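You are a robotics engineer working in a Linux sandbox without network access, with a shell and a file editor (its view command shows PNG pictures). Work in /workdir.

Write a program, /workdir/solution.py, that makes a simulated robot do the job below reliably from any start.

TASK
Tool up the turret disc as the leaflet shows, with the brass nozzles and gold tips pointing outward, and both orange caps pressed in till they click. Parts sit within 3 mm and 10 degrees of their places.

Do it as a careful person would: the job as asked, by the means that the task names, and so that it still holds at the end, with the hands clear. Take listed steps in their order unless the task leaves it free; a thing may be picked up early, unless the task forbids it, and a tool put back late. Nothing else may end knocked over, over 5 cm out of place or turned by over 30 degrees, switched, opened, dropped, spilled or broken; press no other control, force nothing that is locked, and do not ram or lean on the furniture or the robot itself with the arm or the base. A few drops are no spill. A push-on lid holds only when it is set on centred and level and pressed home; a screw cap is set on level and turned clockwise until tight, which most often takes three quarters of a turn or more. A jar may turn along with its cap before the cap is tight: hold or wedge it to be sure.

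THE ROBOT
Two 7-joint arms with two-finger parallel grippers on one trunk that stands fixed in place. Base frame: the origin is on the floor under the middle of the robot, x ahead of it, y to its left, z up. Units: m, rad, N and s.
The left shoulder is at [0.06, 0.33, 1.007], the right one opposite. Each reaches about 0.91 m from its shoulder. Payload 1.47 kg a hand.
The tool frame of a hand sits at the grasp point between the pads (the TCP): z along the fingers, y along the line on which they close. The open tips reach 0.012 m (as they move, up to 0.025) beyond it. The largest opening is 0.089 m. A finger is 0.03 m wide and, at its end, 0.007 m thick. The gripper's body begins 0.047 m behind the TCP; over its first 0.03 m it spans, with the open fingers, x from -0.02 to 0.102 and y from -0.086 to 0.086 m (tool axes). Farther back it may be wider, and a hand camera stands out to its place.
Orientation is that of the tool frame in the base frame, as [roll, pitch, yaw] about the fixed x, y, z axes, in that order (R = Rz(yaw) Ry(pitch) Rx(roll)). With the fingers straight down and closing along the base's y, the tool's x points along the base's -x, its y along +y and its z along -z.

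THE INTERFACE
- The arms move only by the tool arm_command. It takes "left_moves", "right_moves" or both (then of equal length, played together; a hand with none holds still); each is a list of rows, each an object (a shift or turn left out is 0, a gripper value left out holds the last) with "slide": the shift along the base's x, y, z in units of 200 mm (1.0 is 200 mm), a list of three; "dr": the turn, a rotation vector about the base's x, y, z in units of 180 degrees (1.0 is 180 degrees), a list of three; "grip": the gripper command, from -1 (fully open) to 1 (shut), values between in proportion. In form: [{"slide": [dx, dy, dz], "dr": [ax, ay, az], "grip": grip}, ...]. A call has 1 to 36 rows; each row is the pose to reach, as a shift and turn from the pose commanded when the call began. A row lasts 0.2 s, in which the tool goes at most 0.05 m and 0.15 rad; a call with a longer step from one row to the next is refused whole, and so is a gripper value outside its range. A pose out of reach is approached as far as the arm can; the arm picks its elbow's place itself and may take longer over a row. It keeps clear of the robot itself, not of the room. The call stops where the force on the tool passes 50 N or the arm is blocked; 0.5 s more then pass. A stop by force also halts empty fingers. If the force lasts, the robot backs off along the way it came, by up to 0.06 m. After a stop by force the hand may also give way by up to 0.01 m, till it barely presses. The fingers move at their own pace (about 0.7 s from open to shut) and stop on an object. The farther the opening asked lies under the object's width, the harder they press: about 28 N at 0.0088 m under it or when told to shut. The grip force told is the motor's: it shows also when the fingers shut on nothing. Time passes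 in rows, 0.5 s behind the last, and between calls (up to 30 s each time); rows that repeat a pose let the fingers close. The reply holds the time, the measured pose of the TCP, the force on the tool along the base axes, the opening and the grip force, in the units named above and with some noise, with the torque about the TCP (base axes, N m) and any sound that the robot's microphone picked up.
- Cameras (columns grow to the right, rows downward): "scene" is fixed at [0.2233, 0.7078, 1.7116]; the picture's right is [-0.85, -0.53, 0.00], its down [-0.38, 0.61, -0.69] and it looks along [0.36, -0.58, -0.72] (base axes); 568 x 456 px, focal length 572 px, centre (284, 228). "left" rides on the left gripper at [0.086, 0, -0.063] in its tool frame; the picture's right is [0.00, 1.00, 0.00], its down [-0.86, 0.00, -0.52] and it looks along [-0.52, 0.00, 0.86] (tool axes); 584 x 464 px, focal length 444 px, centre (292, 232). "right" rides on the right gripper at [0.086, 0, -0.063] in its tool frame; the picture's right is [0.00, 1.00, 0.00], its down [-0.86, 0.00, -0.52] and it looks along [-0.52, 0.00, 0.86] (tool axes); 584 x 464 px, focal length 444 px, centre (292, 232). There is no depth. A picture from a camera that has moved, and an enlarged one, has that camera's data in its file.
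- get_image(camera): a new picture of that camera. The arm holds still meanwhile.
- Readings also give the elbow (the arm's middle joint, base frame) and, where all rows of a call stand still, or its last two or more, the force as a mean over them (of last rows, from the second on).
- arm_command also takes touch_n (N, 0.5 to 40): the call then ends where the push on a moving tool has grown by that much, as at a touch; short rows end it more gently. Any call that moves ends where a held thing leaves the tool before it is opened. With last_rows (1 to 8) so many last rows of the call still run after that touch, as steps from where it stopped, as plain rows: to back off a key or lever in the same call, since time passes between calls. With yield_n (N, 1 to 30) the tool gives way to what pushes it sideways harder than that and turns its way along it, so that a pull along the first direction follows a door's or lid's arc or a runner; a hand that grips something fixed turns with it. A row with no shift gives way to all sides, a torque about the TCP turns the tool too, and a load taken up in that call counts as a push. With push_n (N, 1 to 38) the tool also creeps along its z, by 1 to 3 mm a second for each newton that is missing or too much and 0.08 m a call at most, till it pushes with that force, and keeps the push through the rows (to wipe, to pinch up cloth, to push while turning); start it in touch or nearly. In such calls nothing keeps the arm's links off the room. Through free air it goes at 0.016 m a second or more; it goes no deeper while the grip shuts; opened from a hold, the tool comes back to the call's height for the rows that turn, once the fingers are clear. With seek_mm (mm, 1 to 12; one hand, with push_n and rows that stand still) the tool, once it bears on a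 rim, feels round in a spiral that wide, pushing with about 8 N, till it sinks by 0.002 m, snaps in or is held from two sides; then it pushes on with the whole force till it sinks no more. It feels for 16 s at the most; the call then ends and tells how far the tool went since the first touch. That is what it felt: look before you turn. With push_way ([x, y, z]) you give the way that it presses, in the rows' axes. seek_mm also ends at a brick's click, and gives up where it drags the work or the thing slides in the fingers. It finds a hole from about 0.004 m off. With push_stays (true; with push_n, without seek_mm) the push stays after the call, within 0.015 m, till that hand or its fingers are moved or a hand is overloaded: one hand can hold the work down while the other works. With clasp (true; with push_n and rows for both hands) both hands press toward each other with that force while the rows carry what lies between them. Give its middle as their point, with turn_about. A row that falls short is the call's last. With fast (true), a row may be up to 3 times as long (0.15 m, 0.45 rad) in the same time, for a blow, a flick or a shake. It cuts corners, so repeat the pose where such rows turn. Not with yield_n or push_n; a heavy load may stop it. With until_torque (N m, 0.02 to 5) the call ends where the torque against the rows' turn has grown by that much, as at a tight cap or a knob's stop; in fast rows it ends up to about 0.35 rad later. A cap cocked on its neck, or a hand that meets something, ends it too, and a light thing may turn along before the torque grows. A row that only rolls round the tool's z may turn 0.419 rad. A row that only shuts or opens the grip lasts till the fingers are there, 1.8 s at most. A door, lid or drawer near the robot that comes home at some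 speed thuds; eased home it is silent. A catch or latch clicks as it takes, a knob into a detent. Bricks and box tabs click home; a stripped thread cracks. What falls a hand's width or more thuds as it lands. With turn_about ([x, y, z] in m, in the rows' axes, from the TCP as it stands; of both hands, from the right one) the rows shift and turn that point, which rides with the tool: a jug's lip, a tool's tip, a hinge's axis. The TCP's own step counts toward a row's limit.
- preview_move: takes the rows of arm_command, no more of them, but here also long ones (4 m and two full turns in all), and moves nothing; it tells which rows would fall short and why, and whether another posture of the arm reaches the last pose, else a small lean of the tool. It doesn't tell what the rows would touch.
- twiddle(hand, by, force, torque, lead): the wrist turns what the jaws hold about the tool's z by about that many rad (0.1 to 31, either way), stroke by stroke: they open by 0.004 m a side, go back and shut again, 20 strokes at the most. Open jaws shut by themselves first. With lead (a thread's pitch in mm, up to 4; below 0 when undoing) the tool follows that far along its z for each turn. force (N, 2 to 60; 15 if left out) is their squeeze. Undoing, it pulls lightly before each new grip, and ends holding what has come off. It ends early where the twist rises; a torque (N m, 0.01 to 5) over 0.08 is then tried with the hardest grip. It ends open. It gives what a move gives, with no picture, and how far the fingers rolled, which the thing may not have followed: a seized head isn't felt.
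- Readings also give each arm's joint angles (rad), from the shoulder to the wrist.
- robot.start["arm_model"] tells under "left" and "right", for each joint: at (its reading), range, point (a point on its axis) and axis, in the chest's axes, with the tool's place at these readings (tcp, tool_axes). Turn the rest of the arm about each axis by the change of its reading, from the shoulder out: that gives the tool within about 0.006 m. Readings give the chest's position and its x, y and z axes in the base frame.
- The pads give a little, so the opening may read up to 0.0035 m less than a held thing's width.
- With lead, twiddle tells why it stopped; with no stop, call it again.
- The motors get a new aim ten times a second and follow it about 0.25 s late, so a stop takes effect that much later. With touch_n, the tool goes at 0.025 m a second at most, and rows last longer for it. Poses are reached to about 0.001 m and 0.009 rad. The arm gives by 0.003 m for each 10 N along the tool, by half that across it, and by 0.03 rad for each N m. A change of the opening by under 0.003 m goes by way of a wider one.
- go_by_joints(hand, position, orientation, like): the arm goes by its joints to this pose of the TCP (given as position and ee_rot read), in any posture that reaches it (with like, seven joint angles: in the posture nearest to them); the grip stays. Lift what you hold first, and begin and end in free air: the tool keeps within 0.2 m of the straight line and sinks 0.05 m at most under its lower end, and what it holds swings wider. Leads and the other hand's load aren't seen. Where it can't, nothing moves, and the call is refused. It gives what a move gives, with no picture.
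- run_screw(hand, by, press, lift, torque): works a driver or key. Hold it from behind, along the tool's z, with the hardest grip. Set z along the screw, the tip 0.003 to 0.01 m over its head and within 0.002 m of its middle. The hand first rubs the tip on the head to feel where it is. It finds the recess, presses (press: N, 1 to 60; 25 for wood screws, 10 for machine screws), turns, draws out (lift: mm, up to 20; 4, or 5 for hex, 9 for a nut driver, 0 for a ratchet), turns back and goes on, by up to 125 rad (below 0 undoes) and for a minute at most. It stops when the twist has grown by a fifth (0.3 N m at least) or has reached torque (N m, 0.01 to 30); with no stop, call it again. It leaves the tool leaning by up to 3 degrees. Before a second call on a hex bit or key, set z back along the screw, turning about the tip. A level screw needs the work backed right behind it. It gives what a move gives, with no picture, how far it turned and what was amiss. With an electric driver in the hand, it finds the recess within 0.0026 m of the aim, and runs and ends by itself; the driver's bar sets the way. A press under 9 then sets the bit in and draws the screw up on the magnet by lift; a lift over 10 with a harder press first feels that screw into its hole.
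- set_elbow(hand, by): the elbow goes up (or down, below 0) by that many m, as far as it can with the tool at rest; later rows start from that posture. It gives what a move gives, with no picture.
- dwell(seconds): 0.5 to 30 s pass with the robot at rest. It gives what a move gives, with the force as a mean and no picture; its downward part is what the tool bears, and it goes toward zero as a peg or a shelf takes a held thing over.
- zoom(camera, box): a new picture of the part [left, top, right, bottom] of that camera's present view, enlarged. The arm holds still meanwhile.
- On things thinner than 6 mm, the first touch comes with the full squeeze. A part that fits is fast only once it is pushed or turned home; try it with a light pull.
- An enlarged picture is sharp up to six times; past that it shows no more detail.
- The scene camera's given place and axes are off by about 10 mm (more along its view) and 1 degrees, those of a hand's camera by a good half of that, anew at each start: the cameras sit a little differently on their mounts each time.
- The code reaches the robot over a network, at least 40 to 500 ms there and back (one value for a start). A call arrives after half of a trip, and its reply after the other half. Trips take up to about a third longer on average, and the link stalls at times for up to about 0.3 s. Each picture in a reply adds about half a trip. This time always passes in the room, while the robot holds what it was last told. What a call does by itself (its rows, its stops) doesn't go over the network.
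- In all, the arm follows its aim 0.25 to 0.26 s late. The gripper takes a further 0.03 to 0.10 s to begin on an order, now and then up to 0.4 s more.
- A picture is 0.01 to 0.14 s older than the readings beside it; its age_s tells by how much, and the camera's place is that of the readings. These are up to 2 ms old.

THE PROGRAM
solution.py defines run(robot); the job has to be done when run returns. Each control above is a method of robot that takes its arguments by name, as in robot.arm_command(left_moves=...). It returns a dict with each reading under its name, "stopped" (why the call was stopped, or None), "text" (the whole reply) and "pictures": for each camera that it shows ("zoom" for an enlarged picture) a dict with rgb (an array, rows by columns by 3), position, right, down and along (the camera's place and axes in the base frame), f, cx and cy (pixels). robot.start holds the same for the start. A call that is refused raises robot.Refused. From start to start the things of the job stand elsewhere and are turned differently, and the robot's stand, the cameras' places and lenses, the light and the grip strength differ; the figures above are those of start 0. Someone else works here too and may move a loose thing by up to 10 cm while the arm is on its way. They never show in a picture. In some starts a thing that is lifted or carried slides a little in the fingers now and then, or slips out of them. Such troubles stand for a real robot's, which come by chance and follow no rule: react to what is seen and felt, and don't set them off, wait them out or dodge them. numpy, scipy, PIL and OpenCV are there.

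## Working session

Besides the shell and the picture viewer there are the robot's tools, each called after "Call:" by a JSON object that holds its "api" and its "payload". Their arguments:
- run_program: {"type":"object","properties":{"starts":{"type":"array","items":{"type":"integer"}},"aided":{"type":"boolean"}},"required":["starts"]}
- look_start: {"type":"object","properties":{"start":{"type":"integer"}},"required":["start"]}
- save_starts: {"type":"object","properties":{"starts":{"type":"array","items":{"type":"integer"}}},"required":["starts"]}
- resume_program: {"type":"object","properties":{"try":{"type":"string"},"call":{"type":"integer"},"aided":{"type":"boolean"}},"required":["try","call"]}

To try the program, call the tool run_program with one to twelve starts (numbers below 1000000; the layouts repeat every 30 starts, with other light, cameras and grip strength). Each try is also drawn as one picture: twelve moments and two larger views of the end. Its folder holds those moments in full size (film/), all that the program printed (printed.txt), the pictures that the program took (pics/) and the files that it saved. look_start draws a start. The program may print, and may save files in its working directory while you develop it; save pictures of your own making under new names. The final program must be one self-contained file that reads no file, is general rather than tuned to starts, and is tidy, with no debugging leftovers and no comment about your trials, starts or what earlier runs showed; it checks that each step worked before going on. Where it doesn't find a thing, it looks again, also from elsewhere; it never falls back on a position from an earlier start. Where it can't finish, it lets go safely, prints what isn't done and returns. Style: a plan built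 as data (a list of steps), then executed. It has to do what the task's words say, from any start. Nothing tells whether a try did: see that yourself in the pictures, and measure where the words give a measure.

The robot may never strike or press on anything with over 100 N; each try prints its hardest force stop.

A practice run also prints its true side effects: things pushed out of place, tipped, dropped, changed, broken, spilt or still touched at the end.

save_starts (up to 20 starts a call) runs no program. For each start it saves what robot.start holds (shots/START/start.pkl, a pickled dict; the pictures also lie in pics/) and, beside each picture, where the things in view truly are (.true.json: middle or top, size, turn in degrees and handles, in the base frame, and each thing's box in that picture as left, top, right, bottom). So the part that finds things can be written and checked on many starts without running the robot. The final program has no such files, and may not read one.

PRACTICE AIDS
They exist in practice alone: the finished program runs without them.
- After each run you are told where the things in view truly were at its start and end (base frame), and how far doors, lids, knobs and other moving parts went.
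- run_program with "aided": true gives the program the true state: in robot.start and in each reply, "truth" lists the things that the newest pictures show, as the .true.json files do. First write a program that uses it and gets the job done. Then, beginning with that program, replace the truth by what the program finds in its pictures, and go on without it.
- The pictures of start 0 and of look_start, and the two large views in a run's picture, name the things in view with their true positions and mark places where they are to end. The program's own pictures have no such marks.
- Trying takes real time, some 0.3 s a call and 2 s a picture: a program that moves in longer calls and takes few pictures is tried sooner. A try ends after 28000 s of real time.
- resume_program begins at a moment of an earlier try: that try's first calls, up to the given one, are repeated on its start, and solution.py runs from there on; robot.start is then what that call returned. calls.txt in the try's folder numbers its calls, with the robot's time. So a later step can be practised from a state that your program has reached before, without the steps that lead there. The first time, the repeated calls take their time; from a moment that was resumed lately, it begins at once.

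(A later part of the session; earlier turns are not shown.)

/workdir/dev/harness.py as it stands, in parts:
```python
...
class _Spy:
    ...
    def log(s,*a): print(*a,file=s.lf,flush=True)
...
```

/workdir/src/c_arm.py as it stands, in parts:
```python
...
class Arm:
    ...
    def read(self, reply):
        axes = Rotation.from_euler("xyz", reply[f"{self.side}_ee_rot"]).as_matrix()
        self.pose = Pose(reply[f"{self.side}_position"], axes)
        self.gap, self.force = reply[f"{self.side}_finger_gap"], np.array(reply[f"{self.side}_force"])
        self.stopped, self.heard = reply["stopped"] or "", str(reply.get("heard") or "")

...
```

View /workdir/runs/014_start5/film.png

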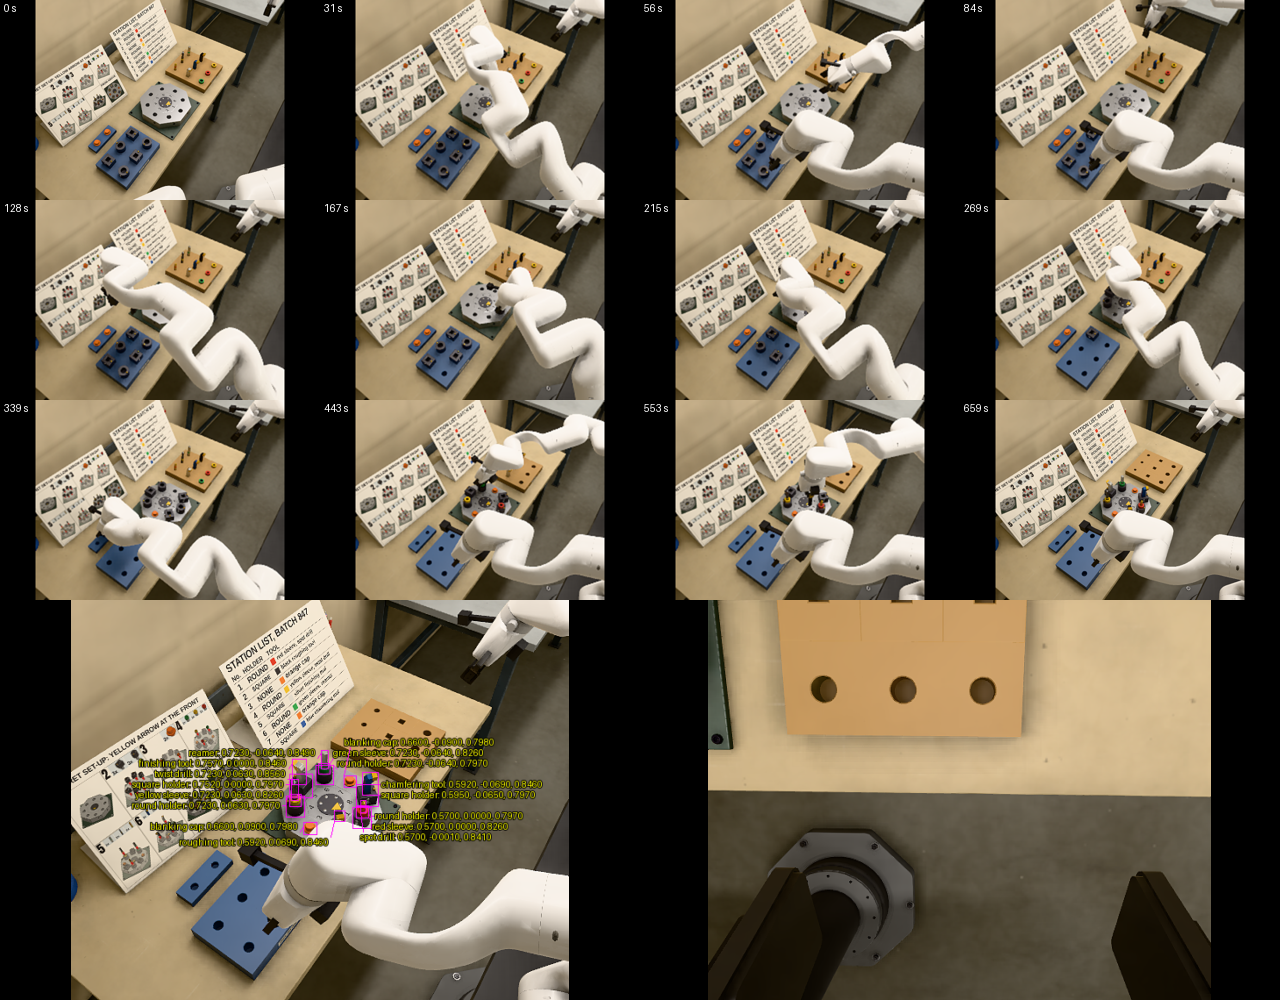

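Call:
{"api": "run_program", "payload": {"starts": [1,2,3,4,6,7,8,9,10,11], "aided": true}}

```text
start 1: the program ran to its end; ended at 747 s after 301 calls; force stops 0; side effects: none; picture: runs/015_start1/film.png
truly, at the start (base frame, m): round holder middle [0.598, 0.4, 0.781], turned 180.0 degrees; square holder middle [0.598, 0.318, 0.781], turned -90.0 degrees; round holder middle [0.598, 0.24, 0.781], turned 90.0 degrees; square holder middle [0.681, 0.4, 0.781], turned 180.0 degrees; round holder middle [0.683, 0.32, 0.781], turned 0.0 degrees; square holder middle [0.681, 0.24, 0.781], turned 180.0 degrees; red sleeve middle [0.585, -0.32, 0.768], turned -90.0 degrees; spot drill middle [0.755, -0.245, 0.785], turned -90.0 degrees; yellow sleeve middle [0.585, -0.395, 0.768], turned -90.0 degrees; twist drill middle [0.755, -0.32, 0.8], turned -90.0 degrees; green sleeve middle [0.585, -0.245, 0.768], turned -90.0 degrees; reamer middle [0.755, -0.395, 0.793], turned -90.0 degrees; roughing tool middle [0.663, -0.395, 0.79], turned 180.0 degrees; finishing tool middle [0.663, -0.245, 0.79], turned 180.0 degrees; chamfering tool middle [0.663, -0.32, 0.79], turned 180.0 degrees; blanking cap middle [0.8, 0.355, 0.762], turned 180.0 degrees
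truly, at the end (base frame, m): round holder middle [0.57, -0.001, 0.797], turned -180.0 degrees; square holder middle [0.752, 0.0, 0.797], turned 0.0 degrees; round holder middle [0.724, 0.063, 0.797], turned 45.0 degrees; square holder middle [0.595, 0.065, 0.797], turned 135.0 degrees; round holder middle [0.723, -0.064, 0.797], turned -49.0 degrees; square holder middle [0.595, -0.066, 0.797], turned -134.0 degrees; red sleeve middle [0.57, -0.001, 0.826], turned -70.0 degrees; spot drill middle [0.57, -0.001, 0.841], turned -50.0 degrees; yellow sleeve middle [0.723, 0.063, 0.826], turned -45.0 degrees; twist drill middle [0.724, 0.063, 0.856], turned -55.0 degrees; green sleeve middle [0.724, -0.064, 0.826], turned -114.0 degrees; reamer middle [0.723, -0.064, 0.849], turned -55.0 degrees; roughing tool middle [0.591, 0.068, 0.846], turned 135.0 degrees; finishing tool middle [0.756, 0.0, 0.846], turned 0.0 degrees; chamfering tool middle [0.592, -0.069, 0.846], turned -135.0 degrees; blanking cap middle [0.66, -0.09, 0.798], turned 130.0 degrees

start 2: the program ran to its end; ended at 620 s after 312 calls; force stops 0; side effects: none; picture: runs/015_start2/film.png
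truly, at the start (base frame, m): round holder middle [0.598, 0.4, 0.781], turned 180.0 degrees; square holder middle [0.598, 0.318, 0.781], turned -90.0 degrees; round holder middle [0.598, 0.24, 0.781], turned 90.0 degrees; square holder middle [0.681, 0.4, 0.781], turned 180.0 degrees; round holder middle [0.683, 0.32, 0.781], turned 0.0 degrees; square holder middle [0.681, 0.24, 0.781], turned 180.0 degrees; red sleeve middle [0.585, -0.32, 0.768], turned -90.0 degrees; spot drill middle [0.755, -0.245, 0.785], turned -90.0 degrees; yellow sleeve middle [0.585, -0.395, 0.768], turned -90.0 degrees; twist drill middle [0.755, -0.32, 0.8], turned -90.0 degrees; green sleeve middle [0.585, -0.245, 0.768], turned -90.0 degrees; reamer middle [0.755, -0.395, 0.793], turned -90.0 degrees; roughing tool middle [0.663, -0.395, 0.79], turned 180.0 degrees; finishing tool middle [0.663, -0.245, 0.79], turned 180.0 degrees; chamfering tool middle [0.663, -0.32, 0.79], turned 180.0 degrees; blanking cap middle [0.8, 0.355, 0.762], turned 180.0 degrees
truly, at the end (base frame, m): round holder middle [0.57, -0.001, 0.797], turned -180.0 degrees; square holder middle [0.752, 0.0, 0.797], turned 0.0 degrees; round holder middle [0.724, 0.063, 0.797], turned 45.0 degrees; square holder middle [0.595, 0.065, 0.797], turned 135.0 degrees; round holder middle [0.723, -0.064, 0.797], turned -44.0 degrees; square holder middle [0.595, -0.066, 0.797], turned -135.0 degrees; red sleeve middle [0.57, -0.001, 0.826], turned -70.0 degrees; spot drill middle [0.57, -0.001, 0.841], turned -50.0 degrees; yellow sleeve middle [0.723, 0.063, 0.826], turned -45.0 degrees; twist drill middle [0.832, -0.161, 0.747], turned 155.0 degrees; green sleeve middle [0.723, -0.064, 0.826], turned -115.0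 degrees; reamer middle [0.723, -0.064, 0.849], turned -54.0 degrees; roughing tool middle [0.592, 0.069, 0.846], turned 135.0 degrees; finishing tool middle [0.756, 0.0, 0.846], turned 1.0 degrees; chamfering tool middle [0.592, -0.068, 0.846], turned -135.0 degrees; blanking cap middle [0.66, 0.09, 0.798], turned 140.0 degrees
twist drill at station 4 it slipped out of the fingers

start 3: the program ran to its end; ended at 644 s after 303 calls; force stops 0; side effects: none; picture: runs/015_start3/film.png
truly, at the start (base frame, m): round holder middle [0.598, 0.4, 0.781], turned 180.0 degrees; square holder middle [0.598, 0.318, 0.781], turned -90.0 degrees; round holder middle [0.598, 0.24, 0.781], turned 90.0 degrees; square holder middle [0.681, 0.4, 0.781], turned 180.0 degrees; round holder middle [0.683, 0.32, 0.781], turned 0.0 degrees; square holder middle [0.681, 0.24, 0.781], turned 180.0 degrees; spot drill middle [0.755, -0.245, 0.785], turned -90.0 degrees; yellow sleeve middle [0.585, -0.395, 0.768], turned -90.0 degrees; twist drill middle [0.755, -0.32, 0.8], turned -90.0 degrees; green sleeve middle [0.585, -0.245, 0.768], turned -90.0 degrees; reamer middle [0.755, -0.395, 0.793], turned -90.0 degrees; roughing tool middle [0.663, -0.395, 0.79], turned 180.0 degrees; finishing tool middle [0.663, -0.245, 0.79], turned 180.0 degrees; chamfering tool middle [0.663, -0.32, 0.79], turned 180.0 degrees; blanking cap middle [0.8, 0.355, 0.762], turned 180.0 degrees; blanking cap middle [0.8, 0.285, 0.762], turned 180.0 degrees
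truly, at the end (base frame, m): square holder middle [0.752, -0.001, 0.797], turned 0.0 degrees; round holder middle [0.724, 0.063, 0.797], turned 45.0 degrees; square holder middle [0.595, 0.065, 0.797], turned 137.0 degrees; round holder middle [0.724, -0.064, 0.797], turned -45.0 degrees; square holder middle [0.595, -0.065, 0.797], turned -135.0 degrees; yellow sleeve middle [0.724, 0.063, 0.826], turned -44.0 degrees; twist drill middle [0.724, 0.063, 0.856], turned -55.0 degrees; green sleeve middle [0.724, -0.064, 0.826], turned -116.0 degrees; reamer middle [0.724, -0.063, 0.849], turned -56.0 degrees; finishing tool middle [0.756, -0.001, 0.846], turned 0.0 degrees; blanking cap middle [0.66, 0.09, 0.798], turned 140.0 degrees; blanking cap middle [0.66, -0.09, 0.798], turned 159.0 degrees

start 4: the program ran to its end; ended at 718 s after 309 calls; force stops 0; side effects: none; picture: runs/015_start4/film.png
truly, at the start (base frame, m): round holder middle [0.598, 0.4, 0.781], turned 180.0 degrees; square holder middle [0.598, 0.318, 0.781], turned -90.0 degrees; round holder middle [0.598, 0.24, 0.781], turned 90.0 degrees; square holder middle [0.681, 0.4, 0.781], turned 180.0 degrees; round holder middle [0.683, 0.32, 0.781], turned 0.0 degrees; square holder middle [0.681, 0.24, 0.781], turned 180.0 degrees; red sleeve middle [0.585, -0.32, 0.768], turned -90.0 degrees; spot drill middle [0.755, -0.245, 0.785], turned -90.0 degrees; yellow sleeve middle [0.585, -0.395, 0.768], turned -90.0 degrees; twist drill middle [0.755, -0.32, 0.8], turned -90.0 degrees; green sleeve middle [0.585, -0.245, 0.768], turned -90.0 degrees; reamer middle [0.755, -0.395, 0.793], turned -90.0 degrees; roughing tool middle [0.663, -0.395, 0.79], turned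 180.0 degrees; finishing tool middle [0.663, -0.245, 0.79], turned 180.0 degrees; chamfering tool middle [0.663, -0.32, 0.79], turned 180.0 degrees; blanking cap middle [0.8, 0.355, 0.762], turned 180.0 degrees
truly, at the end (base frame, m): round holder middle [0.57, 0.0, 0.797], turned -179.0 degrees; square holder middle [0.752, 0.0, 0.797], turned 0.0 degrees; round holder middle [0.723, 0.064, 0.797], turned 45.0 degrees; square holder middle [0.595, 0.065, 0.797], turned 135.0 degrees; round holder middle [0.724, -0.064, 0.797], turned -48.0 degrees; square holder middle [0.595, -0.066, 0.797], turned -135.0 degrees; red sleeve middle [0.57, 0.0, 0.826], turned -67.0 degrees; spot drill middle [0.569, 0.0, 0.841], turned -50.0 degrees; yellow sleeve middle [0.724, 0.064, 0.826], turned -44.0 degrees; twist drill middle [0.724, 0.064, 0.856], turned -55.0 degrees; green sleeve middle [0.724, -0.063, 0.826], turned -117.0 degrees; reamer middle [0.703, -0.187, 0.748], turned -84.0 degrees; roughing tool middle [0.592, 0.068, 0.846], turned 135.0 degrees; finishing tool middle [0.757, 0.0, 0.846], turned 1.0 degrees; chamfering tool middle [0.592, -0.069, 0.846], turned -135.0 degrees; blanking cap middle [0.66, 0.09, 0.798], turned 140.0 degrees
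reamer at station 6 it slipped out of the fingers

start 6: the program ran to its end; ended at 692 s after 300 calls; force stops 0; side effects: none; picture: runs/015_start6/film.png
truly, at the start (base frame, m): round holder middle [0.597, 0.4, 0.781], turned -180.0 degrees; square holder middle [0.597, 0.318, 0.781], turned -90.0 degrees; round holder middle [0.598, 0.24, 0.781], turned 90.0 degrees; square holder middle [0.68, 0.4, 0.781], turned -180.0 degrees; round holder middle [0.682, 0.32, 0.781], turned 0.0 degrees; square holder middle [0.68, 0.24, 0.781], turned -180.0 degrees; red sleeve middle [0.585, -0.32, 0.768], turned -90.0 degrees; spot drill middle [0.755, -0.245, 0.785], turned -90.0 degrees; yellow sleeve middle [0.585, -0.395, 0.768], turned -90.0 degrees; twist drill middle [0.755, -0.32, 0.8], turned -90.0 degrees; green sleeve middle [0.585, -0.245, 0.768], turned -90.0 degrees; reamer middle [0.755, -0.395, 0.793], turned -90.0 degrees; roughing tool middle [0.663, -0.395, 0.79], turned -180.0 degrees; finishing tool middle [0.663, -0.245, 0.79], turned -180.0 degrees; chamfering tool middle [0.663, -0.32, 0.79], turned -180.0 degrees; blanking cap middle [0.8, 0.355, 0.762], turned 180.0 degrees
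truly, at the end (base frame, m): square holder middle [0.752, 0.0, 0.797], turned 0.0 degrees; round holder middle [0.724, 0.064, 0.797], turned 46.0 degrees; square holder middle [0.68, 0.401, 0.781], turned 167.0 degrees; round holder middle [0.724, -0.063, 0.797], turned -46.0 degrees; square holder middle [0.595, -0.065, 0.797], turned -135.0 degrees; yellow sleeve middle [0.724, 0.064, 0.826], turned -45.0 degrees; twist drill middle [0.755, -0.319, 0.8], turned -77.0 degrees; green sleeve middle [0.724, -0.063, 0.826], turned -115.0 degrees; reamer middle [0.724, -0.063, 0.849], turned -54.0 degrees; roughing tool middle [0.663, -0.395, 0.79], turned -180.0 degrees; finishing tool middle [0.756, 0.001, 0.846], turned 0.0 degrees; blanking cap middle [0.66, -0.09, 0.798], turned 130.0 degrees
square holder at station 2 it slipped out of the fingers
twist drill at station 4 it slipped out of the fingers

start 7: the program ran to its end; ended at 617 s after 304 calls; force stops 0; side effects: none; picture: runs/015_start7/film.png
truly, at the start (base frame, m): round holder middle [0.598, 0.4, 0.781], turned 180.0 degrees; square holder middle [0.598, 0.318, 0.781], turned -90.0 degrees; round holder middle [0.598, 0.24, 0.781], turned 90.0 degrees; square holder middle [0.681, 0.4, 0.781], turned 180.0 degrees; round holder middle [0.683, 0.32, 0.781], turned 0.0 degrees; square holder middle [0.681, 0.24, 0.781], turned 180.0 degrees; red sleeve middle [0.585, -0.32, 0.768], turned -90.0 degrees; spot drill middle [0.755, -0.245, 0.785], turned -90.0 degrees; yellow sleeve middle [0.585, -0.395, 0.768], turned -90.0 degrees; twist drill middle [0.755, -0.32, 0.8], turned -90.0 degrees; green sleeve middle [0.585, -0.245, 0.768], turned -90.0 degrees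; reamer middle [0.755, -0.395, 0.793], turned -90.0 degrees; roughing tool middle [0.663, -0.395, 0.79], turned 180.0 degrees; finishing tool middle [0.663, -0.245, 0.79], turned 180.0 degrees; chamfering tool middle [0.663, -0.32, 0.79], turned 180.0 degrees; blanking cap middle [0.8, 0.355, 0.762], turned 180.0 degrees
truly, at the end (base frame, m): round holder middle [0.57, -0.001, 0.797], turned -180.0 degrees; square holder middle [0.752, 0.0, 0.797], turned 1.0 degrees; round holder middle [0.723, 0.064, 0.797], turned 45.0 degrees; square holder middle [0.595, 0.065, 0.797], turned 136.0 degrees; round holder middle [0.723, -0.064, 0.797], turned -46.0 degrees; square holder middle [0.595, -0.066, 0.797], turned -134.0 degrees; red sleeve middle [0.57, -0.001, 0.826], turned -70.0 degrees; spot drill middle [0.57, -0.001, 0.841], turned -49.0 degrees; yellow sleeve middle [0.723, 0.064, 0.826], turned -44.0 degrees; twist drill middle [0.723, 0.064, 0.856], turned -64.0 degrees; green sleeve middle [0.723, -0.064, 0.826], turned -113.0 degrees; reamer middle [0.723, -0.064, 0.849], turned -74.0 degrees; roughing tool middle [0.591, 0.068, 0.846], turned 136.0 degrees; finishing tool middle [0.756, 0.0, 0.846], turned 1.0 degrees; chamfering tool middle [0.592, -0.069, 0.846], turned -134.0 degrees; blanking cap middle [0.66, 0.09, 0.798], turned 142.0 degrees

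start 8: the program ran to its end; ended at 657 s after 299 calls; force stops 0; side effects: none; picture: runs/015_start8/film.png
truly, at the start (base frame, m): round holder middle [0.598, 0.4, 0.781], turned 180.0 degrees; square holder middle [0.598, 0.318, 0.781], turned -90.0 degrees; round holder middle [0.598, 0.24, 0.781], turned 90.0 degrees; square holder middle [0.681, 0.4, 0.781], turned 180.0 degrees; round holder middle [0.683, 0.32, 0.781], turned 0.0 degrees; square holder middle [0.681, 0.24, 0.781], turned 180.0 degrees; red sleeve middle [0.585, -0.32, 0.768], turned -90.0 degrees; spot drill middle [0.755, -0.245, 0.785], turned -90.0 degrees; yellow sleeve middle [0.585, -0.395, 0.768], turned -90.0 degrees; twist drill middle [0.755, -0.32, 0.8], turned -90.0 degrees; green sleeve middle [0.585, -0.245, 0.768], turned -90.0 degrees; reamer middle [0.755, -0.395, 0.793], turned -90.0 degrees; roughing tool middle [0.663, -0.395, 0.79], turned 180.0 degrees; finishing tool middle [0.663, -0.245, 0.79], turned 180.0 degrees; chamfering tool middle [0.663, -0.32, 0.79], turned 180.0 degrees; blanking cap middle [0.8, 0.355, 0.762], turned 180.0 degrees
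truly, at the end (base frame, m): square holder middle [0.752, 0.0, 0.797], turned 0.0 degrees; round holder middle [0.723, 0.064, 0.797], turned 45.0 degrees; round holder middle [0.724, -0.064, 0.797], turned -48.0 degrees; square holder middle [0.595, -0.065, 0.797], turned -135.0 degrees; yellow sleeve middle [0.723, 0.064, 0.826], turned -44.0 degrees; twist drill middle [0.723, 0.064, 0.856], turned -54.0 degrees; green sleeve middle [0.723, -0.064, 0.826], turned -117.0 degrees; reamer middle [0.723, -0.064, 0.849], turned -54.0 degrees; finishing tool middle [0.756, 0.0, 0.846], turned 0.0 degrees; blanking cap middle [0.66, 0.09, 0.798], turned 140.0 degrees; blanking cap middle [0.66, -0.09, 0.798], turned 130.0 degrees

start 9: the program ran to its end; ended at 671 s after 305 calls; force stops 0; side effects: none; picture: runs/015_start9/film.png
truly, at the start (base frame, m): round holder middle [0.598, 0.4, 0.781], turned 180.0 degrees; square holder middle [0.598, 0.318, 0.781], turned -90.0 degrees; round holder middle [0.598, 0.24, 0.781], turned 90.0 degrees; square holder middle [0.681, 0.4, 0.781], turned 180.0 degrees; round holder middle [0.683, 0.32, 0.781], turned 0.0 degrees; square holder middle [0.681, 0.24, 0.781], turned 180.0 degrees; red sleeve middle [0.585, -0.32, 0.768], turned -90.0 degrees; spot drill middle [0.755, -0.245, 0.785], turned -90.0 degrees; yellow sleeve middle [0.585, -0.395, 0.768], turned -90.0 degrees; twist drill middle [0.755, -0.32, 0.8], turned -90.0 degrees; green sleeve middle [0.585, -0.245, 0.768], turned -90.0 degrees; reamer middle [0.755, -0.395, 0.793], turned -90.0 degrees; roughing tool middle [0.663, -0.395, 0.79], turned 180.0 degrees; finishing tool middle [0.663, -0.245, 0.79], turned 180.0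 degrees; chamfering tool middle [0.663, -0.32, 0.79], turned 180.0 degrees; blanking cap middle [0.8, 0.355, 0.762], turned 180.0 degrees
truly, at the end (base frame, m): round holder middle [0.57, 0.0, 0.797], turned 179.0 degrees; square holder middle [0.752, 0.0, 0.797], turned 2.0 degrees; round holder middle [0.724, 0.063, 0.797], turned 45.0 degrees; square holder middle [0.595, 0.065, 0.797], turned 137.0 degrees; round holder middle [0.723, -0.064, 0.797], turned -45.0 degrees; square holder middle [0.595, -0.065, 0.797], turned -135.0 degrees; red sleeve middle [0.57, 0.0, 0.826], turned -72.0 degrees; spot drill middle [0.57, 0.001, 0.841], turned -50.0 degrees; yellow sleeve middle [0.724, 0.064, 0.826], turned -45.0 degrees; twist drill middle [0.724, 0.064, 0.856], turned -55.0 degrees; green sleeve middle [0.724, -0.064, 0.826], turned -115.0 degrees; reamer middle [0.724, -0.064, 0.849], turned -55.0 degrees; roughing tool middle [0.592, 0.068, 0.846], turned 137.0 degrees; finishing tool middle [0.756, 0.0, 0.846], turned 1.0 degrees; chamfering tool middle [0.592, -0.068, 0.846], turned -135.0 degrees; blanking cap middle [0.66, -0.09, 0.798], turned 160.0 degrees

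start 10: the program ran to its end; ended at 696 s after 287 calls; force stops 0; side effects: none; picture: runs/015_start10/film.png
truly, at the start (base frame, m): round holder middle [0.598, 0.4, 0.781], turned 180.0 degrees; square holder middle [0.598, 0.318, 0.781], turned -90.0 degrees; round holder middle [0.598, 0.24, 0.781], turned 90.0 degrees; square holder middle [0.681, 0.4, 0.781], turned 180.0 degrees; round holder middle [0.683, 0.32, 0.781], turned 0.0 degrees; square holder middle [0.681, 0.24, 0.781], turned 180.0 degrees; red sleeve middle [0.585, -0.32, 0.768], turned -90.0 degrees; yellow sleeve middle [0.585, -0.395, 0.768], turned -90.0 degrees; twist drill middle [0.755, -0.32, 0.8], turned -90.0 degrees; reamer middle [0.755, -0.395, 0.793], turned -90.0 degrees; roughing tool middle [0.663, -0.395, 0.79], turned 180.0 degrees; chamfering tool middle [0.663, -0.32, 0.79], turned 180.0 degrees; blanking cap middle [0.8, 0.355, 0.762], turned 180.0 degrees; blanking cap middle [0.8, 0.285, 0.762], turned 180.0 degrees
truly, at the end (base frame, m): round holder middle [0.652, 0.529, 0.773], turned 143.0 degrees; square holder middle [0.752, 0.0, 0.797], turned 0.0 degrees; round holder middle [0.724, 0.064, 0.797], turned 45.0 degrees; square holder middle [0.595, 0.065, 0.797], turned 135.0 degrees; round holder middle [0.724, -0.064, 0.797], turned -45.0 degrees; square holder middle [0.595, -0.065, 0.797], turned -135.0 degrees; red sleeve middle [0.585, -0.32, 0.768], turned -90.0 degrees; spot drill middle [0.755, -0.245, 0.785], turned -90.0 degrees; twist drill middle [0.724, 0.064, 0.856], turned -55.0 degrees; green sleeve middle [0.724, -0.064, 0.826], turned -105.0 degrees; reamer middle [0.724, -0.064, 0.849], turned -52.0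 degrees; finishing tool middle [0.619, -0.159, 0.75], turned -111.0 degrees; chamfering tool middle [0.592, -0.068, 0.846], turned -134.0 degrees; blanking cap middle [0.66, -0.09, 0.798], turned 130.0 degrees
round holder at station 1 it slipped out of the fingers
finishing tool at station 5 it slipped out of the fingers

start 11: the program ran to its end; ended at 716 s after 300 calls; force stops 0; side effects: none; picture: runs/015_start11/film.png
truly, at the start (base frame, m): round holder middle [0.598, 0.4, 0.781], turned 180.0 degrees; square holder middle [0.598, 0.318, 0.781], turned -90.0 degrees; round holder middle [0.598, 0.24, 0.781], turned 90.0 degrees; square holder middle [0.681, 0.4, 0.781], turned 180.0 degrees; round holder middle [0.683, 0.32, 0.781], turned 0.0 degrees; square holder middle [0.681, 0.24, 0.781], turned 180.0 degrees; red sleeve middle [0.585, -0.32, 0.768], turned -90.0 degrees; spot drill middle [0.755, -0.245, 0.785], turned -90.0 degrees; yellow sleeve middle [0.585, -0.395, 0.768], turned -90.0 degrees; twist drill middle [0.755, -0.32, 0.8], turned -90.0 degrees; green sleeve middle [0.585, -0.245, 0.768], turned -90.0 degrees; reamer middle [0.755, -0.395, 0.793], turned -90.0 degrees; roughing tool middle [0.663, -0.395, 0.79], turned 180.0 degrees; finishing tool middle [0.663, -0.245, 0.79], turned 180.0 degrees; chamfering tool middle [0.663, -0.32, 0.79], turned 180.0 degrees; blanking cap middle [0.8, 0.355, 0.762], turned 180.0 degrees
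truly, at the end (base frame, m): round holder middle [0.57, 0.0, 0.797], turned -180.0 degrees; square holder middle [0.752, 0.0, 0.797], turned 0.0 degrees; round holder middle [0.724, 0.063, 0.797], turned 46.0 degrees; square holder middle [0.595, 0.065, 0.797], turned 135.0 degrees; round holder middle [0.723, -0.064, 0.797], turned -45.0 degrees; square holder middle [0.595, -0.066, 0.797], turned -135.0 degrees; red sleeve middle [0.569, -0.001, 0.826], turned -70.0 degrees; spot drill middle [0.569, -0.001, 0.841], turned -50.0 degrees; yellow sleeve middle [0.723, 0.063, 0.826], turned -46.0 degrees; twist drill middle [0.723, 0.063, 0.856], turned -55.0 degrees; green sleeve middle [0.723, -0.064, 0.826], turned -113.0 degrees; reamer middle [0.723, -0.065, 0.849], turned -55.0 degrees; roughing tool middle [0.592, 0.068, 0.846], turned 135.0 degrees; finishing tool middle [0.757, 0.0, 0.846], turned 0.0 degrees; chamfering tool middle [0.591, -0.069, 0.846], turned -135.0 degrees; blanking cap middle [0.66, 0.09, 0.798], turned 140.0 degrees
```

```bash
cd /workdir && for s in 2 4 6 10; do echo "== $s"; grep -B9 -A2 'RETRY' runs/015_start$s/log.txt | cut -c1-250; grep '^truth' runs/015_start$s/log.txt; done
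```

```text
== 2
  #224 pic 070 right
hover d [-0.2 -1.1  0. ] rot [0. 0. 0.] s 0.80 TRUE [-0.2 -0.3 -0.3] -90.0 0
  #225 449.4 arm_co r n=5  p [0.7534, -0.3201, 0.8517] F [-0.1, -1.1, -0.3] gap 0.0355 q [1.566, -0.304, 0.59, 0.199]  
  #226 451.2 arm_co r n=6 {'touch_n': 10} p [0.7531, -0.32, 0.8323] F [0.3, 0.3, -0.5] gap 0.0355 q [1.574, -0.314, 0.55, 0.208]  
  #227 452.6 arm_co r n=2  p [0.7531, -0.3201, 0.8321] F [0.1, 0.0, -0.3] gap 0.0140 q [1.574, -0.314, 0.55, 0.208]  
  #228 pic 071 right
in hand d [ 5.   1.3 -3.8] rot [-0.   2.4 -0. ] s 0.79 TRUE [ 0.1  0.5 -0.7] -90.0 0
  #229 454.3 arm_co r n=5  p [0.7533, -0.3205, 0.8654] F [0.3, 0.9, -0.5] gap 0.0140 q [1.559, -0.29, 0.616, 0.188]  
  #230 458.5 arm_co r n=23  p [0.7248, 0.0133, 0.9445] F [-0.7, 1.2, -0.4] gap 0.0000 q [1.072, -0.372, 0.97, 0.101] stopped in row 19 (right hand): the held thing left the tool; the comm thud
RETRY twist drill at station 4 it slipped out of the fingers
  #231 460.6 dwell l n=0 {'seconds': 1.5} p [0.5004, 0.3811, 1.0522] F [0.4, -0.3, -0.1] gap 0.0338 q [2.288, 0.138, 0.895, -0.225]  
  #232 465.7 arm_co r n=23  p [0.6797, -0.088, 1.0026] F [0.6, 0.5, -0.7] gap 0.0887 q [0.81, -0.157, 1.548, 1.356]  
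truth [('twist drill', [0.832, -0.161, 0.747], 155.0, 90)]
== 4
in hand d [ 1.5  0.5 -2.2] rot [-0.  0. -0.] s 0.83 TRUE [-0.5  1.1 -0.5] -90.0 0
  #235 542.9 arm_co r n=5  p [0.7522, -0.3941, 0.8582] F [0.4, -0.4, -0.3] gap 0.0155 q [1.559, -0.239, 0.593, 0.236]  
  #236 548.1 arm_co r n=22  p [0.7217, -0.0636, 0.9388] F [1.2, -0.9, 6.0] gap 0.0157 q [1.375, -0.309, 0.81, 0.101]  
  #237 pic 075 right
in hand d [ 7.7 -0.1 -6.3] rot [ 0.   2.2 -0. ] s 0.28
  #238 550.4 arm_co r n=14 {'touch_n': 8} p [0.7237, -0.0604, 0.9371] F [-0.5, 0.6, 0.2] gap 0.0157 q [1.379, -0.311, 0.789, 0.105] stopped in row 4 (right hand): the force on the tool changed by as muc 
down [ 2.1  3.8 53.9]
  #239 556.6 arm_co r n=2 {'push_n': 12, 'seek_mm': 4, 'push_way': [0, 0, -1]} p [0.7229, -0.0646, 0.8879] F [0.1, 0.2, 0.0] gap 0.0001 q [1.433, -0.335, 0.7, 0.11] stopped in row 2 (right hand): the held thing left the tool; the comma 
seek [ 1.3 -0.4  4.7]
RETRY reamer at station 6 it slipped out of the fingers
  #240 558.9 dwell l n=0 {'seconds': 1.5} p [0.4997, 0.38, 1.0532] F [0.0, 0.1, -0.1] gap 0.0337 q [2.29, 0.173, 0.899, -0.25]  
  #241 564.7 arm_co r n=24  p [0.6997, -0.1475, 1.003] F [0.4, 0.6, -0.6] gap 0.0888 q [0.773, -0.112, 1.571, 1.316]  
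truth [('reamer', [0.703, -0.187, 0.748], -84.0, 90)]
== 6
  #69 199.7 arm_co l n=19  p [0.6788, 0.401, 0.873] F [0.4, 0.4, -0.2] gap 0.0616 q [1.819, -0.091, 0.623, -0.063]  
  #70 pic 026 left
hover d [ 0.3 -0.1  0. ] rot [0.  0.  0.4] s 0.76 TRUE [-0.3 -0.8 -3.3] -180.0 0
  #71 201.7 arm_co l n=4  p [0.6787, 0.3998, 0.8341] F [-0.2, 0.0, 0.2] gap 0.0616 q [1.843, -0.14, 0.538, -0.03]  
  #72 203.6 arm_co l n=6 {'touch_n': 10} p [0.6787, 0.4008, 0.8143] F [0.4, 0.9, 1.4] gap 0.0616 q [1.848, -0.15, 0.496, -0.024]  
  #73 205.5 arm_co l n=2  p [0.6786, 0.4004, 0.8144] F [0.0, 0.0, 0.3] gap 0.0399 q [1.85, -0.15, 0.494, -0.024]  
  #74 pic 027 left
in hand d [2.9 0.5 1.9] rot [-0.   3.2  0. ] s 0.70 TRUE [-0.2  2.1 -0.3] 180.0 0
  #75 208.6 arm_co l n=6  p [0.6796, 0.401, 0.8554] F [-0.5, 0.4, 0.3] gap 0.0000 q [1.827, -0.124, 0.586, -0.042] stopped in row 6 (left hand): the held thing left the tool; the comman 
RETRY square holder at station 2 it slipped out of the fingers
  #76 210.8 dwell l n=0 {'seconds': 1.5} p [0.6796, 0.401, 0.8554] F [-0.3, -0.4, 1.2] gap 0.0000 q [1.827, -0.124, 0.586, -0.042]  
  #77 216.4 arm_co l n=24  p [0.683, 0.4712, 1.0026] F [-0.4, 0.1, 0.6] gap 0.0885 q [1.112, -0.037, 1.415, 1.192]  
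--
  #227 pic 072 right
hover d [0.  0.1 0. ] rot [0. 0. 0.] s 0.89 TRUE [-0.7 -0.3 -0.3] -90.0 0
  #228 532.6 arm_co r n=5  p [0.7531, -0.3193, 0.8519] F [0.5, -0.5, -0.1] gap 0.0358 q [1.569, -0.297, 0.588, 0.199]  
  #229 534.6 arm_co r n=6 {'touch_n': 10} p [0.7531, -0.3192, 0.8321] F [0.0, 0.2, -0.2] gap 0.0358 q [1.574, -0.307, 0.55, 0.208]  
  #230 536.1 arm_co r n=2  p [0.7532, -0.3196, 0.8324] F [0.0, -0.9, 0.6] gap 0.0140 q [1.58, -0.302, 0.541, 0.202]  
  #231 pic 073 right
in hand d [ 2.7 -1.6 -1.3] rot [-0.   1.6  0. ] s 0.87 TRUE [-0.7 -1.   0. ] -90.0 0
  #232 538.4 arm_co r n=5  p [0.7534, -0.3195, 0.865] F [0.3, 0.0, 1.0] gap 0.0140 q [1.566, -0.279, 0.606, 0.185]  
  #233 540.6 arm_co r n=23  p [0.7539, -0.3189, 0.9464] F [0.0, 0.6, -0.3] gap 0.0000 q [1.477, -0.229, 0.782, 0.147] stopped in row 8 (right hand): the held thing left the tool; the comma 
RETRY twist drill at station 4 it slipped out of the fingers
  #234 542.8 dwell l n=0 {'seconds': 1.5} p [0.4994, 0.3799, 1.0528] F [0.6, 0.1, 0.0] gap 0.0335 q [2.295, 0.049, 0.888, -0.159]  
  #235 548.0 arm_co r n=22  p [0.7236, -0.3909, 1.0021] F [-0.4, 0.7, -1.1] gap 0.0888 q [0.829, -0.054, 1.525, 1.309]  
truth []
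truth []
== 10
  #52 pic 021 left
hover d [-0.6 -0.2  0. ] rot [ 0.   0.  -0.2] s 0.67 TRUE [ 0.7 -0.1 -3.4] 180.0 0
  #53 161.6 arm_co l n=4  p [0.5955, 0.4003, 0.8343] F [0.7, 0.1, 0.1] gap 0.0660 q [2.197, -0.002, 0.41, -0.147]  
  #54 163.6 arm_co l n=6 {'touch_n': 10} p [0.5954, 0.4001, 0.8144] F [-0.1, -0.2, 0.8] gap 0.0660 q [2.204, -0.047, 0.358, -0.113]  
  #55 165.3 arm_co l n=2  p [0.5955, 0.4001, 0.8144] F [0.1, 0.1, -0.4] gap 0.0437 q [2.203, -0.044, 0.36, -0.117]  
  #56 pic 022 left
in hand d [-1.  -0.9 -0.9] rot [ 0. -1. -0.] s 0.51 TRUE [ 0.7 -1.1  0.1] -180.0 0
  #57 168.0 arm_co l n=6  p [0.5953, 0.4002, 0.8542] F [-0.7, -1.1, -4.0] gap 0.0437 q [2.187, -0.014, 0.463, -0.136]  
  #58 170.8 arm_co l n=24  p [0.5927, 0.3305, 0.9115] F [-0.2, -3.1, -0.2] gap 0.0001 q [2.166, -0.031, 0.606, 0.01] stopped in row 10 (left hand): the held thing left the tool; the comma 
RETRY round holder at station 1 it slipped out of the fingers
  #59 173.1 dwell l n=0 {'seconds': 1.5} p [0.5925, 0.3363, 0.911] F [0.0, -0.6, 0.9] gap 0.0001 q [2.166, -0.033, 0.607, 0.012]  
  #60 178.7 arm_co l n=24  p [0.6059, 0.411, 1.0017] F [0.0, 1.6, 0.1] gap 0.0887 q [1.627, -0.061, 1.255, 1.299]  
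--
  #246 pic 075 right
hover d [0.7 0.3 0. ] rot [0.  0.  0.1] s 0.83 TRUE [-0.1 -0.4 -0.2] 180.0 0
  #247 597.9 arm_co r n=5  p [0.6843, -0.245, 0.8387] F [-0.7, -0.7, 0.6] gap 0.0377 q [0.909, -0.539, 1.585, -2.789]  
  #248 600.0 arm_co r n=6 {'touch_n': 10} p [0.6826, -0.245, 0.8177] F [0.8, 0.3, 0.2] gap 0.0377 q [0.956, -0.545, 1.534, -2.78]  
  #249 601.6 arm_co r n=2  p [0.6826, -0.245, 0.8181] F [-0.1, 0.7, -0.3] gap 0.0169 q [0.956, -0.545, 1.534, -2.78]  
  #250 pic 076 right
in hand d [5.1 1.1 0.7] rot [ 0.   3.9 -0. ] s 0.77 TRUE [ 0.3 -0.  -0.8] 180.0 0
  #251 604.1 arm_co r n=5  p [0.6827, -0.2438, 0.8495] F [-0.2, 0.8, -1.7] gap 0.0169 q [0.909, -0.529, 1.599, -2.789]  
  #252 610.2 arm_co r n=24  p [0.6795, -0.151, 0.988] F [-0.8, 0.4, 0.1] gap 0.0000 q [1.044, -0.204, 1.454, -1.497] stopped in row 24 (right hand): the held thing left the tool; the comm thud
RETRY finishing tool at station 5 it slipped out of the fingers
  #253 612.6 dwell l n=0 {'seconds': 1.5} p [0.5003, 0.38, 1.0519] F [-0.6, -0.6, 0.3] gap 0.0337 q [2.295, 0.155, 0.888, -0.234]  
  #254 618.2 arm_co r n=24  p [0.704, -0.1989, 1.0026] F [0.4, -0.7, -0.2] gap 0.0887 q [1.147, -0.185, 1.314, 0.483]  
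truth [('round holder', [0.652, 0.529, 0.773], 143.0, 180)]
truth [('round holder', [0.652, 0.529, 0.773], 143.0, 180), ('finishing tool', [0.619, -0.159, 0.75], -111.0, 87)]
```

```bash
cd /workdir && cat > dev/st1.py <<'E'
import re,sys,glob
import numpy as np
for d in sorted(sum([glob.glob(a) for a in sys.argv[1:]],[])):
    L=open(d+'/log.txt').read().split('errand =====')[1:]
    print('==',d)
    for blk in L:
        name=blk.split(' left')[0].split(' right')[0].strip()
        ih=re.findall(r'in hand d .*?TRUE \[(.*?)\] (\S+) (\S+)',blk)
        dn=re.findall(r'down \[(.*?)\]',blk); sk=re.findall(r'seek \[(.*?)\]',blk)
        hv=re.findall(r'hover d \[(.*?)\].*? s (\S+)',blk)
        z=float(dn[0].split()[2]) if dn else None
        tilt=[int(float(t[2])) for t in ih]
        if (z is not None and abs(z)>1.6) or sk or max(tilt+[0])>1 or 'RETRY' in blk:
            print('  ',name,'| hover',hv,'| down',dn,'seek',sk,'| tilt',tilt, 'RETRY' if 'RETRY' in blk else '')
E
python dev/st1.py 'runs/014_*' 'runs/015_*'
```

```text
== runs/014_start0
   square holder at station 2 | hover [(' 0.5 -0.1  0. ', '0.68')] | down [' 0.6 -0.1 29.5'] seek [' 0.1  1.3 -0.1'] | tilt [0, 0] 
   square holder at station 5 | hover [('0.2 1.8 0. ', '0.81')] | down [] seek [] | tilt [0] RETRY
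   round holder at station 6 | hover [('0.1 0.1 0. ', '0.75')] | down ['-0.3 -0.4  2.3'] seek [] | tilt [0, 1] 
   square holder at station 8 | hover [('-0.8  0.8  0. ', '0.78')] | down ['-1.  -1.3 28. '] seek ['-2.2 -0.4 -0.6'] | tilt [0, 0] 
== runs/014_start5
== runs/015_start1
   square holder at station 2 | hover [(' 0.2 -0.5  0. ', '0.75')] | down [' 0.4  1.1 28.5'] seek ['-0.5  1.2 -0.4'] | tilt [0, 0] 
   square holder at station 8 | hover [('0.3 1.4 0. ', '0.81')] | down ['-0.6 -1.1 28.1'] seek ['-0.6 -1.9 -0. '] | tilt [0, 0] 
   cap at station 3 | hover [(' 0.5 -0.1  0. ', '0.84')] | down ['0.3 0.6 1.8'] seek [] | tilt [0, 0] 
== runs/015_start10
   round holder at station 1 | hover [('-0.6 -0.2  0. ', '0.67')] | down [] seek [] | tilt [0] RETRY
   square holder at station 2 | hover [('-0.3 -0.6  0. ', '0.75')] | down ['-0.3  1.2 29.4'] seek ['-0.9  0.1 -0.1'] | tilt [0, 0] 
   square holder at station 5 | hover [('1.8 0.6 0. ', '0.88')] | down ['-0.4 -0.7 27.1'] seek ['-1.7 -0.6 -0.6'] | tilt [0, 0] 
   square holder at station 8 | hover [('1.2 0.4 0. ', '0.88')] | down ['-1.1 -1.2 28.8'] seek ['-2.2 -1.4 -0. '] | tilt [0, 0] 
   cap at station 7 | hover [('-0.3 -0.3  0. ', '0.85')] | down ['-0.4 -0.   3.6'] seek [] | tilt [] 
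   green sleeve at station 6 | hover [(' 0.5 -0.1  0. ', '0.86')] | down [' 0.5 -0.5 19.6'] seek ['-1.9 -1.9 -1.1'] | tilt [0, 0] 
   reamer at station 6 | hover [('-0.4  0.1  0. ', '0.70')] | down [' 0.3 -0.1 40.3'] seek ['3.1 2.9 0. '] | tilt [0, 0] 
   finishing tool at station 5 | hover [('0.7 0.3 0. ', '0.83')] | down [] seek [] | tilt [0] RETRY
== runs/015_start11
   square holder at station 2 | hover [('-0.2 -0.2  0. ', '0.78')] | down [' 0.1  0.3 27.8'] seek [' 0.8 -0.4  0.3'] | tilt [0, 0] 
== runs/015_start2
   round holder at station 1 | hover [(' 0.6 -0.3  0. ', '0.71')] | down ['-0.1 -0.1 28.2'] seek ['-2.  -0.  -0.2'] | tilt [0, 0] 
   square holder at station 2 | hover [('-0.  -0.4  0. ', '0.75')] | down [' 0.3  0.2 29.5'] seek ['-0.9  0.9 -0.4'] | tilt [0, 0] 
   square holder at station 5 | hover [('0.1 0.7 0. ', '0.88')] | down [' 0.  -0.2 27.2'] seek ['-1.3  0.  -0.7'] | tilt [0, 0] 
   round holder at station 6 | hover [('-0.  -0.2  0. ', '0.76')] | down ['-0.5  0.4  4. ', '-0.5  0.4  4.3'] seek ['-1.3  0.6  4. ', '-1.6  1.   3.8'] | tilt [0, 1, 1] 
   square holder at station 8 | hover [('-0.4  0.2  0. ', '0.85')] | down ['-0.6 -0.8 30.1'] seek ['-2.3 -1.2  0.1'] | tilt [0, 1] 
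   twist drill at station 4 | hover [('-0.2 -1.1  0. ', '0.80')] | down [] seek [] | tilt [0] RETRY
== runs/015_start3
   round holder at station 4 | hover [(' 0.7 -0.9  0. ', '0.80')] | down [' 0.6  0.2 28.7'] seek ['-1.4  0.7 -0.3'] | tilt [0, 0] 
   square holder at station 5 | hover [(' 0.7 -1.   0. ', '0.86')] | down ['-1.  -0.3 27.6'] seek ['-2.6  0.2 -0.3'] | tilt [0, 0] 
   cap at station 3 | hover [('0.1 0.8 0. ', '0.84')] | down ['-0.9 -0.1 -0.2'] seek [] | tilt [2, 2] 
   red sleeve at station 1 | hover [('-0.3 -0.6  0. ', '0.80')] | down ['-0.5  0.4 20.4'] seek ['-1.  -0.6 -0.3'] | tilt [0, 1] 
   yellow sleeve at station 4 | hover [(' 0.2 -0.2  0. ', '0.86')] | down ['-0.2  0.1 20.6'] seek ['-1.3 -0.5 -0.4'] | tilt [1, 1] 
   roughing tool at station 2 | hover [('0.1 0.2 0. ', '0.77')] | down ['-0.2  0.4 22.8'] seek [' 0.   0.5 -0.4'] | tilt [0, 0] 
== runs/015_start4
   round holder at station 1 | hover [('0.6 0.4 0. ', '0.68')] | down ['-0.6 -0.1  2.4'] seek [] | tilt [0, 0] 
   square holder at station 8 | hover [(' 1.  -0.2  0. ', '0.85')] | down ['-1.5 -1.5 28.7'] seek ['-2.1 -1.   0.1'] | tilt [0, 0] 
   red sleeve at station 1 | hover [('0.5 0.3 0. ', '0.71')] | down [' 0.2  0.1 18.8'] seek ['-3.5 -0.9 -1.2'] | tilt [0, 0] 
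   reamer at station 6 | hover [('-0.4 -0.1  0. ', '0.71')] | down [' 2.1  3.8 53.9'] seek [' 1.3 -0.4  4.7'] | tilt [0] RETRY
   chamfering tool at station 8 | hover [('-0.4  0.3  0. ', '0.65')] | down [' 0.3 -0.2 22.9'] seek [' 0.8 -0.9 -0.5'] | tilt [0, 1] 
== runs/015_start6
   round holder at station 1 | hover [('0.7 0.3 0. ', '0.71')] | down ['0.1 0.  4.2', ' 0.3 -0.1  4. '] seek ['-1.1 -0.5  4.1', ' 0.1 -0.1  3.6'] | tilt [0, 0, 0] 
   square holder at station 2 | hover [(' 0.3 -0.1  0. ', '0.76')] | down [] seek [] | tilt [0] RETRY
   square holder at station 5 | hover [('0.1 0.5 0. ', '0.88')] | down [' 0.4 -0.6  2.6'] seek [] | tilt [0, 1] 
   round holder at station 6 | hover [('0.2 0.  0. ', '0.72')] | down ['-0.3 -1.1 28.4'] seek ['-0.4 -0.7 -0.6'] | tilt [0, 0] 
   square holder at station 8 | hover [('-0.4  0.1  0. ', '0.85')] | down ['-1.2 -1.6 27.8'] seek ['-2.5 -2.3  0.2'] | tilt [0, 0] 
   twist drill at station 4 | hover [('0.  0.1 0. ', '0.89')] | down [] seek [] | tilt [0] RETRY
== runs/015_start7
   round holder at station 1 | hover [('1.2 0.5 0. ', '0.73')] | down ['-0.3  0.3 29.1'] seek ['-0.9  1.2 -0.6'] | tilt [0, 2] 
   square holder at station 2 | hover [(' 1.4 -0.9  0. ', '0.78')] | down [' 0.2  1.5 28.6'] seek ['-0.2  2.4 -0.7'] | tilt [0, 0] 
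   round holder at station 4 | hover [('-0.6  0.6  0. ', '0.75')] | down [' 1.  -0.3 -0.5'] seek [] | tilt [0, 2] 
   round holder at station 6 | hover [('-0.4 -0.8  0. ', '0.78')] | down ['-0.4 -0.  27.6'] seek ['-1.8  0.8 -0.4'] | tilt [0, 0] 
   square holder at station 8 | hover [('-1.6  0.6  0. ', '0.88')] | down ['-1.  -1.  26.8'] seek ['-1.8 -1.3 -0.3'] | tilt [0, 0] 
   green sleeve at station 6 | hover [('1.2 1.7 0. ', '0.89')] | down [' 0.1 -0.2 20. '] seek ['-1.1 -0.9 -0.5'] | tilt [0, 0] 
== runs/015_start8
   square holder at station 2 | hover [('0.8 0.1 0. ', '0.71')] | down ['-0.1  1.  28.3'] seek ['-0.9  2.1 -0.5'] | tilt [0, 0] 
== runs/015_start9
   round holder at station 6 | hover [(' 0.2 -0.5  0. ', '0.77')] | down [' 1.4 -0.1 28.5'] seek [' 0.2  1.1 -0.3'] | tilt [0, 0] 
   red sleeve at station 1 | hover [('-0.2 -0.8  0. ', '0.76')] | down ['-0.5  0.  19.6'] seek ['-1.1 -0.8 -0.5'] | tilt [0, 0] 
   yellow sleeve at station 4 | hover [(' 0.3 -0.8  0. ', '0.81')] | down [' 0.3 -0.4 19.4'] seek ['-1.  -1.  -0.7'] | tilt [0, 0] 
   green sleeve at station 6 | hover [('-0.9 -0.8  0. ', '0.87')] | down [' 1.4  0.6 19.1'] seek ['-0.8 -0.4 -1.1'] | tilt [0, 0] 
   roughing tool at station 2 | hover [('-0.1 -0.4  0. ', '0.72')] | down [' 0.1  0.6 23.8'] seek [' 0.2  2.6 -1.1'] | tilt [0, 0] 
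   finishing tool at station 5 | hover [(' 0.7 -0.4  0. ', '0.84')] | down ['-0.3 -0.3 20. '] seek ['-0.7  1.4 -1. '] | tilt [1, 0] 
   chamfering tool at station 8 | hover [('-0.8 -0.6  0. ', '0.71')] | down [' 0.   1.3 23.7'] seek [' 0.5 -0.4 -0.5'] | tilt [1, 0] 
```

```bash
cd /workdir && cat dev/off.py && cat mont.py && ls runs/015_start4 runs/015_start4/pics | head -30; grep -n 'pic ' runs/015_start4/log.txt | sed -n 73,82p
```

```text
import sys,pickle,time,glob
sys.path.insert(0,'/workdir')
from mont import mont
for f in sorted(glob.glob('/workdir/src/[a-z]_*.py')): exec(compile(open(f).read(),f,'exec'))
np.set_printoptions(precision=4,suppress=True,linewidth=200)
def mkview(p,cam,gap=0.089):
    v=View(p,cam,p.get('gap',gap)); v.rgb=p['rgb']; v.name=p.get('name'); v.truth=p.get('truth'); return v
def draw(v,things,scale=2,others=(),crop=None):
    im=cv2.resize(v.rgb[...,::-1],None,fx=scale,fy=scale,interpolation=cv2.INTER_CUBIC)
    for t in things:
        for u in v.outline(t,[o for o in others if o is not t])[1]:
            c=np.round((u+.5)*scale-.5).astype(int); im[c[1]-1:c[1]+1,c[0]-1:c[0]+1]=(255,0,255)
    if crop:
        c=(v.pixels(things[0].middle)*scale).astype(int); im=cv2.getRectSubPix(im,(crop,crop),(float(c[0]),float(c[1])))
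    return im
def desc(t): return '%s p %s yaw %.1f tilt %.1f s %.2f'%(t.kind.name,t.pose.p,np.degrees(t.pose.yaw),np.degrees(t.pose.tilt),t.score)
ON_HAND=Pose([0.086, 0, -0.063], Rotation.from_matrix(np.array([[0, -0.856, -0.517], [1, 0, 0], [0, -0.517, 0.856]])).as_matrix())
def load(d):
    L=[]
    with open(d+'/pics.pkl','rb') as f:
        while True:
            try: L.append(pickle.load(f))
            except Exception: break
    return L
TRUE={'round holder':[(0.5978,0.40,180),(0.5978,0.24,90),(0.6826,0.32,0)],'square holder':[(0.5978,0.32,-90),(0.6826,0.24,180),(0.6826,0.40,180)],'cap':[(0.8,0.285,0),(0.8,0.355,0)],
'red sleeve':[(0.585,-0.32,0)],'yellow sleeve':[(0.585,-0.395,0)],'green sleeve':[(0.585,-0.245,0)],'spot drill':[(0.755,-0.245,0)],'twist drill':[(0.755,-0.32,0)],'reamer':[(0.755,-0.395,0)],
'roughing tool':[(0.67,-0.395,180)],'finishing tool':[(0.67,-0.245,180)],'chamfering tool':[(0.67,-0.32,180)]}
def true_things(): return [Thing(KINDS[k],upright([x,y,0.74+KINDS[k].racked[0]],np.radians(a)),0.74+sum(KINDS[k].racked)) for k in TRUE for x,y,a in TRUE[k]]
import sys,cv2,numpy as np
def mont(files,out,cols=2,scale=1.0,label=True):
    ims=[]
    for f in files:
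        im=cv2.imread(f) if isinstance(f,str) else f
        if scale!=1: im=cv2.resize(im,None,fx=scale,fy=scale,interpolation=cv2.INTER_AREA if scale<1 else cv2.INTER_CUBIC)
        im=im.copy()
        if label and isinstance(f,str): cv2.putText(im,f[-40:],(3,12),0,0.4,(0,255,255),1)
        ims.append(im)
    h=max(i.shape[0] for i in ims);w=max(i.shape[1] for i in ims)
    rows=(len(ims)+cols-1)//cols
    M=np.zeros((h*rows,w*cols,3),np.uint8)
    for k,i in enumerate(ims): M[k//cols*h:k//cols*h+i.shape[0],k%cols*w:k%cols*w+i.shape[1]]=i
    cv2.imwrite(out,M)
if __name__=='__main__':
    mont(sys.argv[4:],sys.argv[1],int(sys.argv[2]),float(sys.argv[3]))
runs/015_start4:
calls.txt
cams.pkl
film
film.png
log.txt
pics
pics.pkl
printed.txt
solution.py

runs/015_start4/pics:
000_left.json
000_left.png
000_right.json
000_right.png
000_scene.json
000_scene.png
005_left.json
005_left.png
008_left.json
008_left.png
010_left.json
010_left.png
013_left.json
013_left.png
015_left.json
015_left.png
018_left.json
018_left.png
327:  #228 pic 072 right
331:  #230 pic 073 right
336:  #234 pic 074 right
340:  #237 pic 075 right
350:  #243 pic 076 right
352:  #245 pic 077 right
354:  #247 pic 078 right
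356:  #249 pic 079 right
365:  #256 pic 080 right
370:  #260 pic 081 right
```

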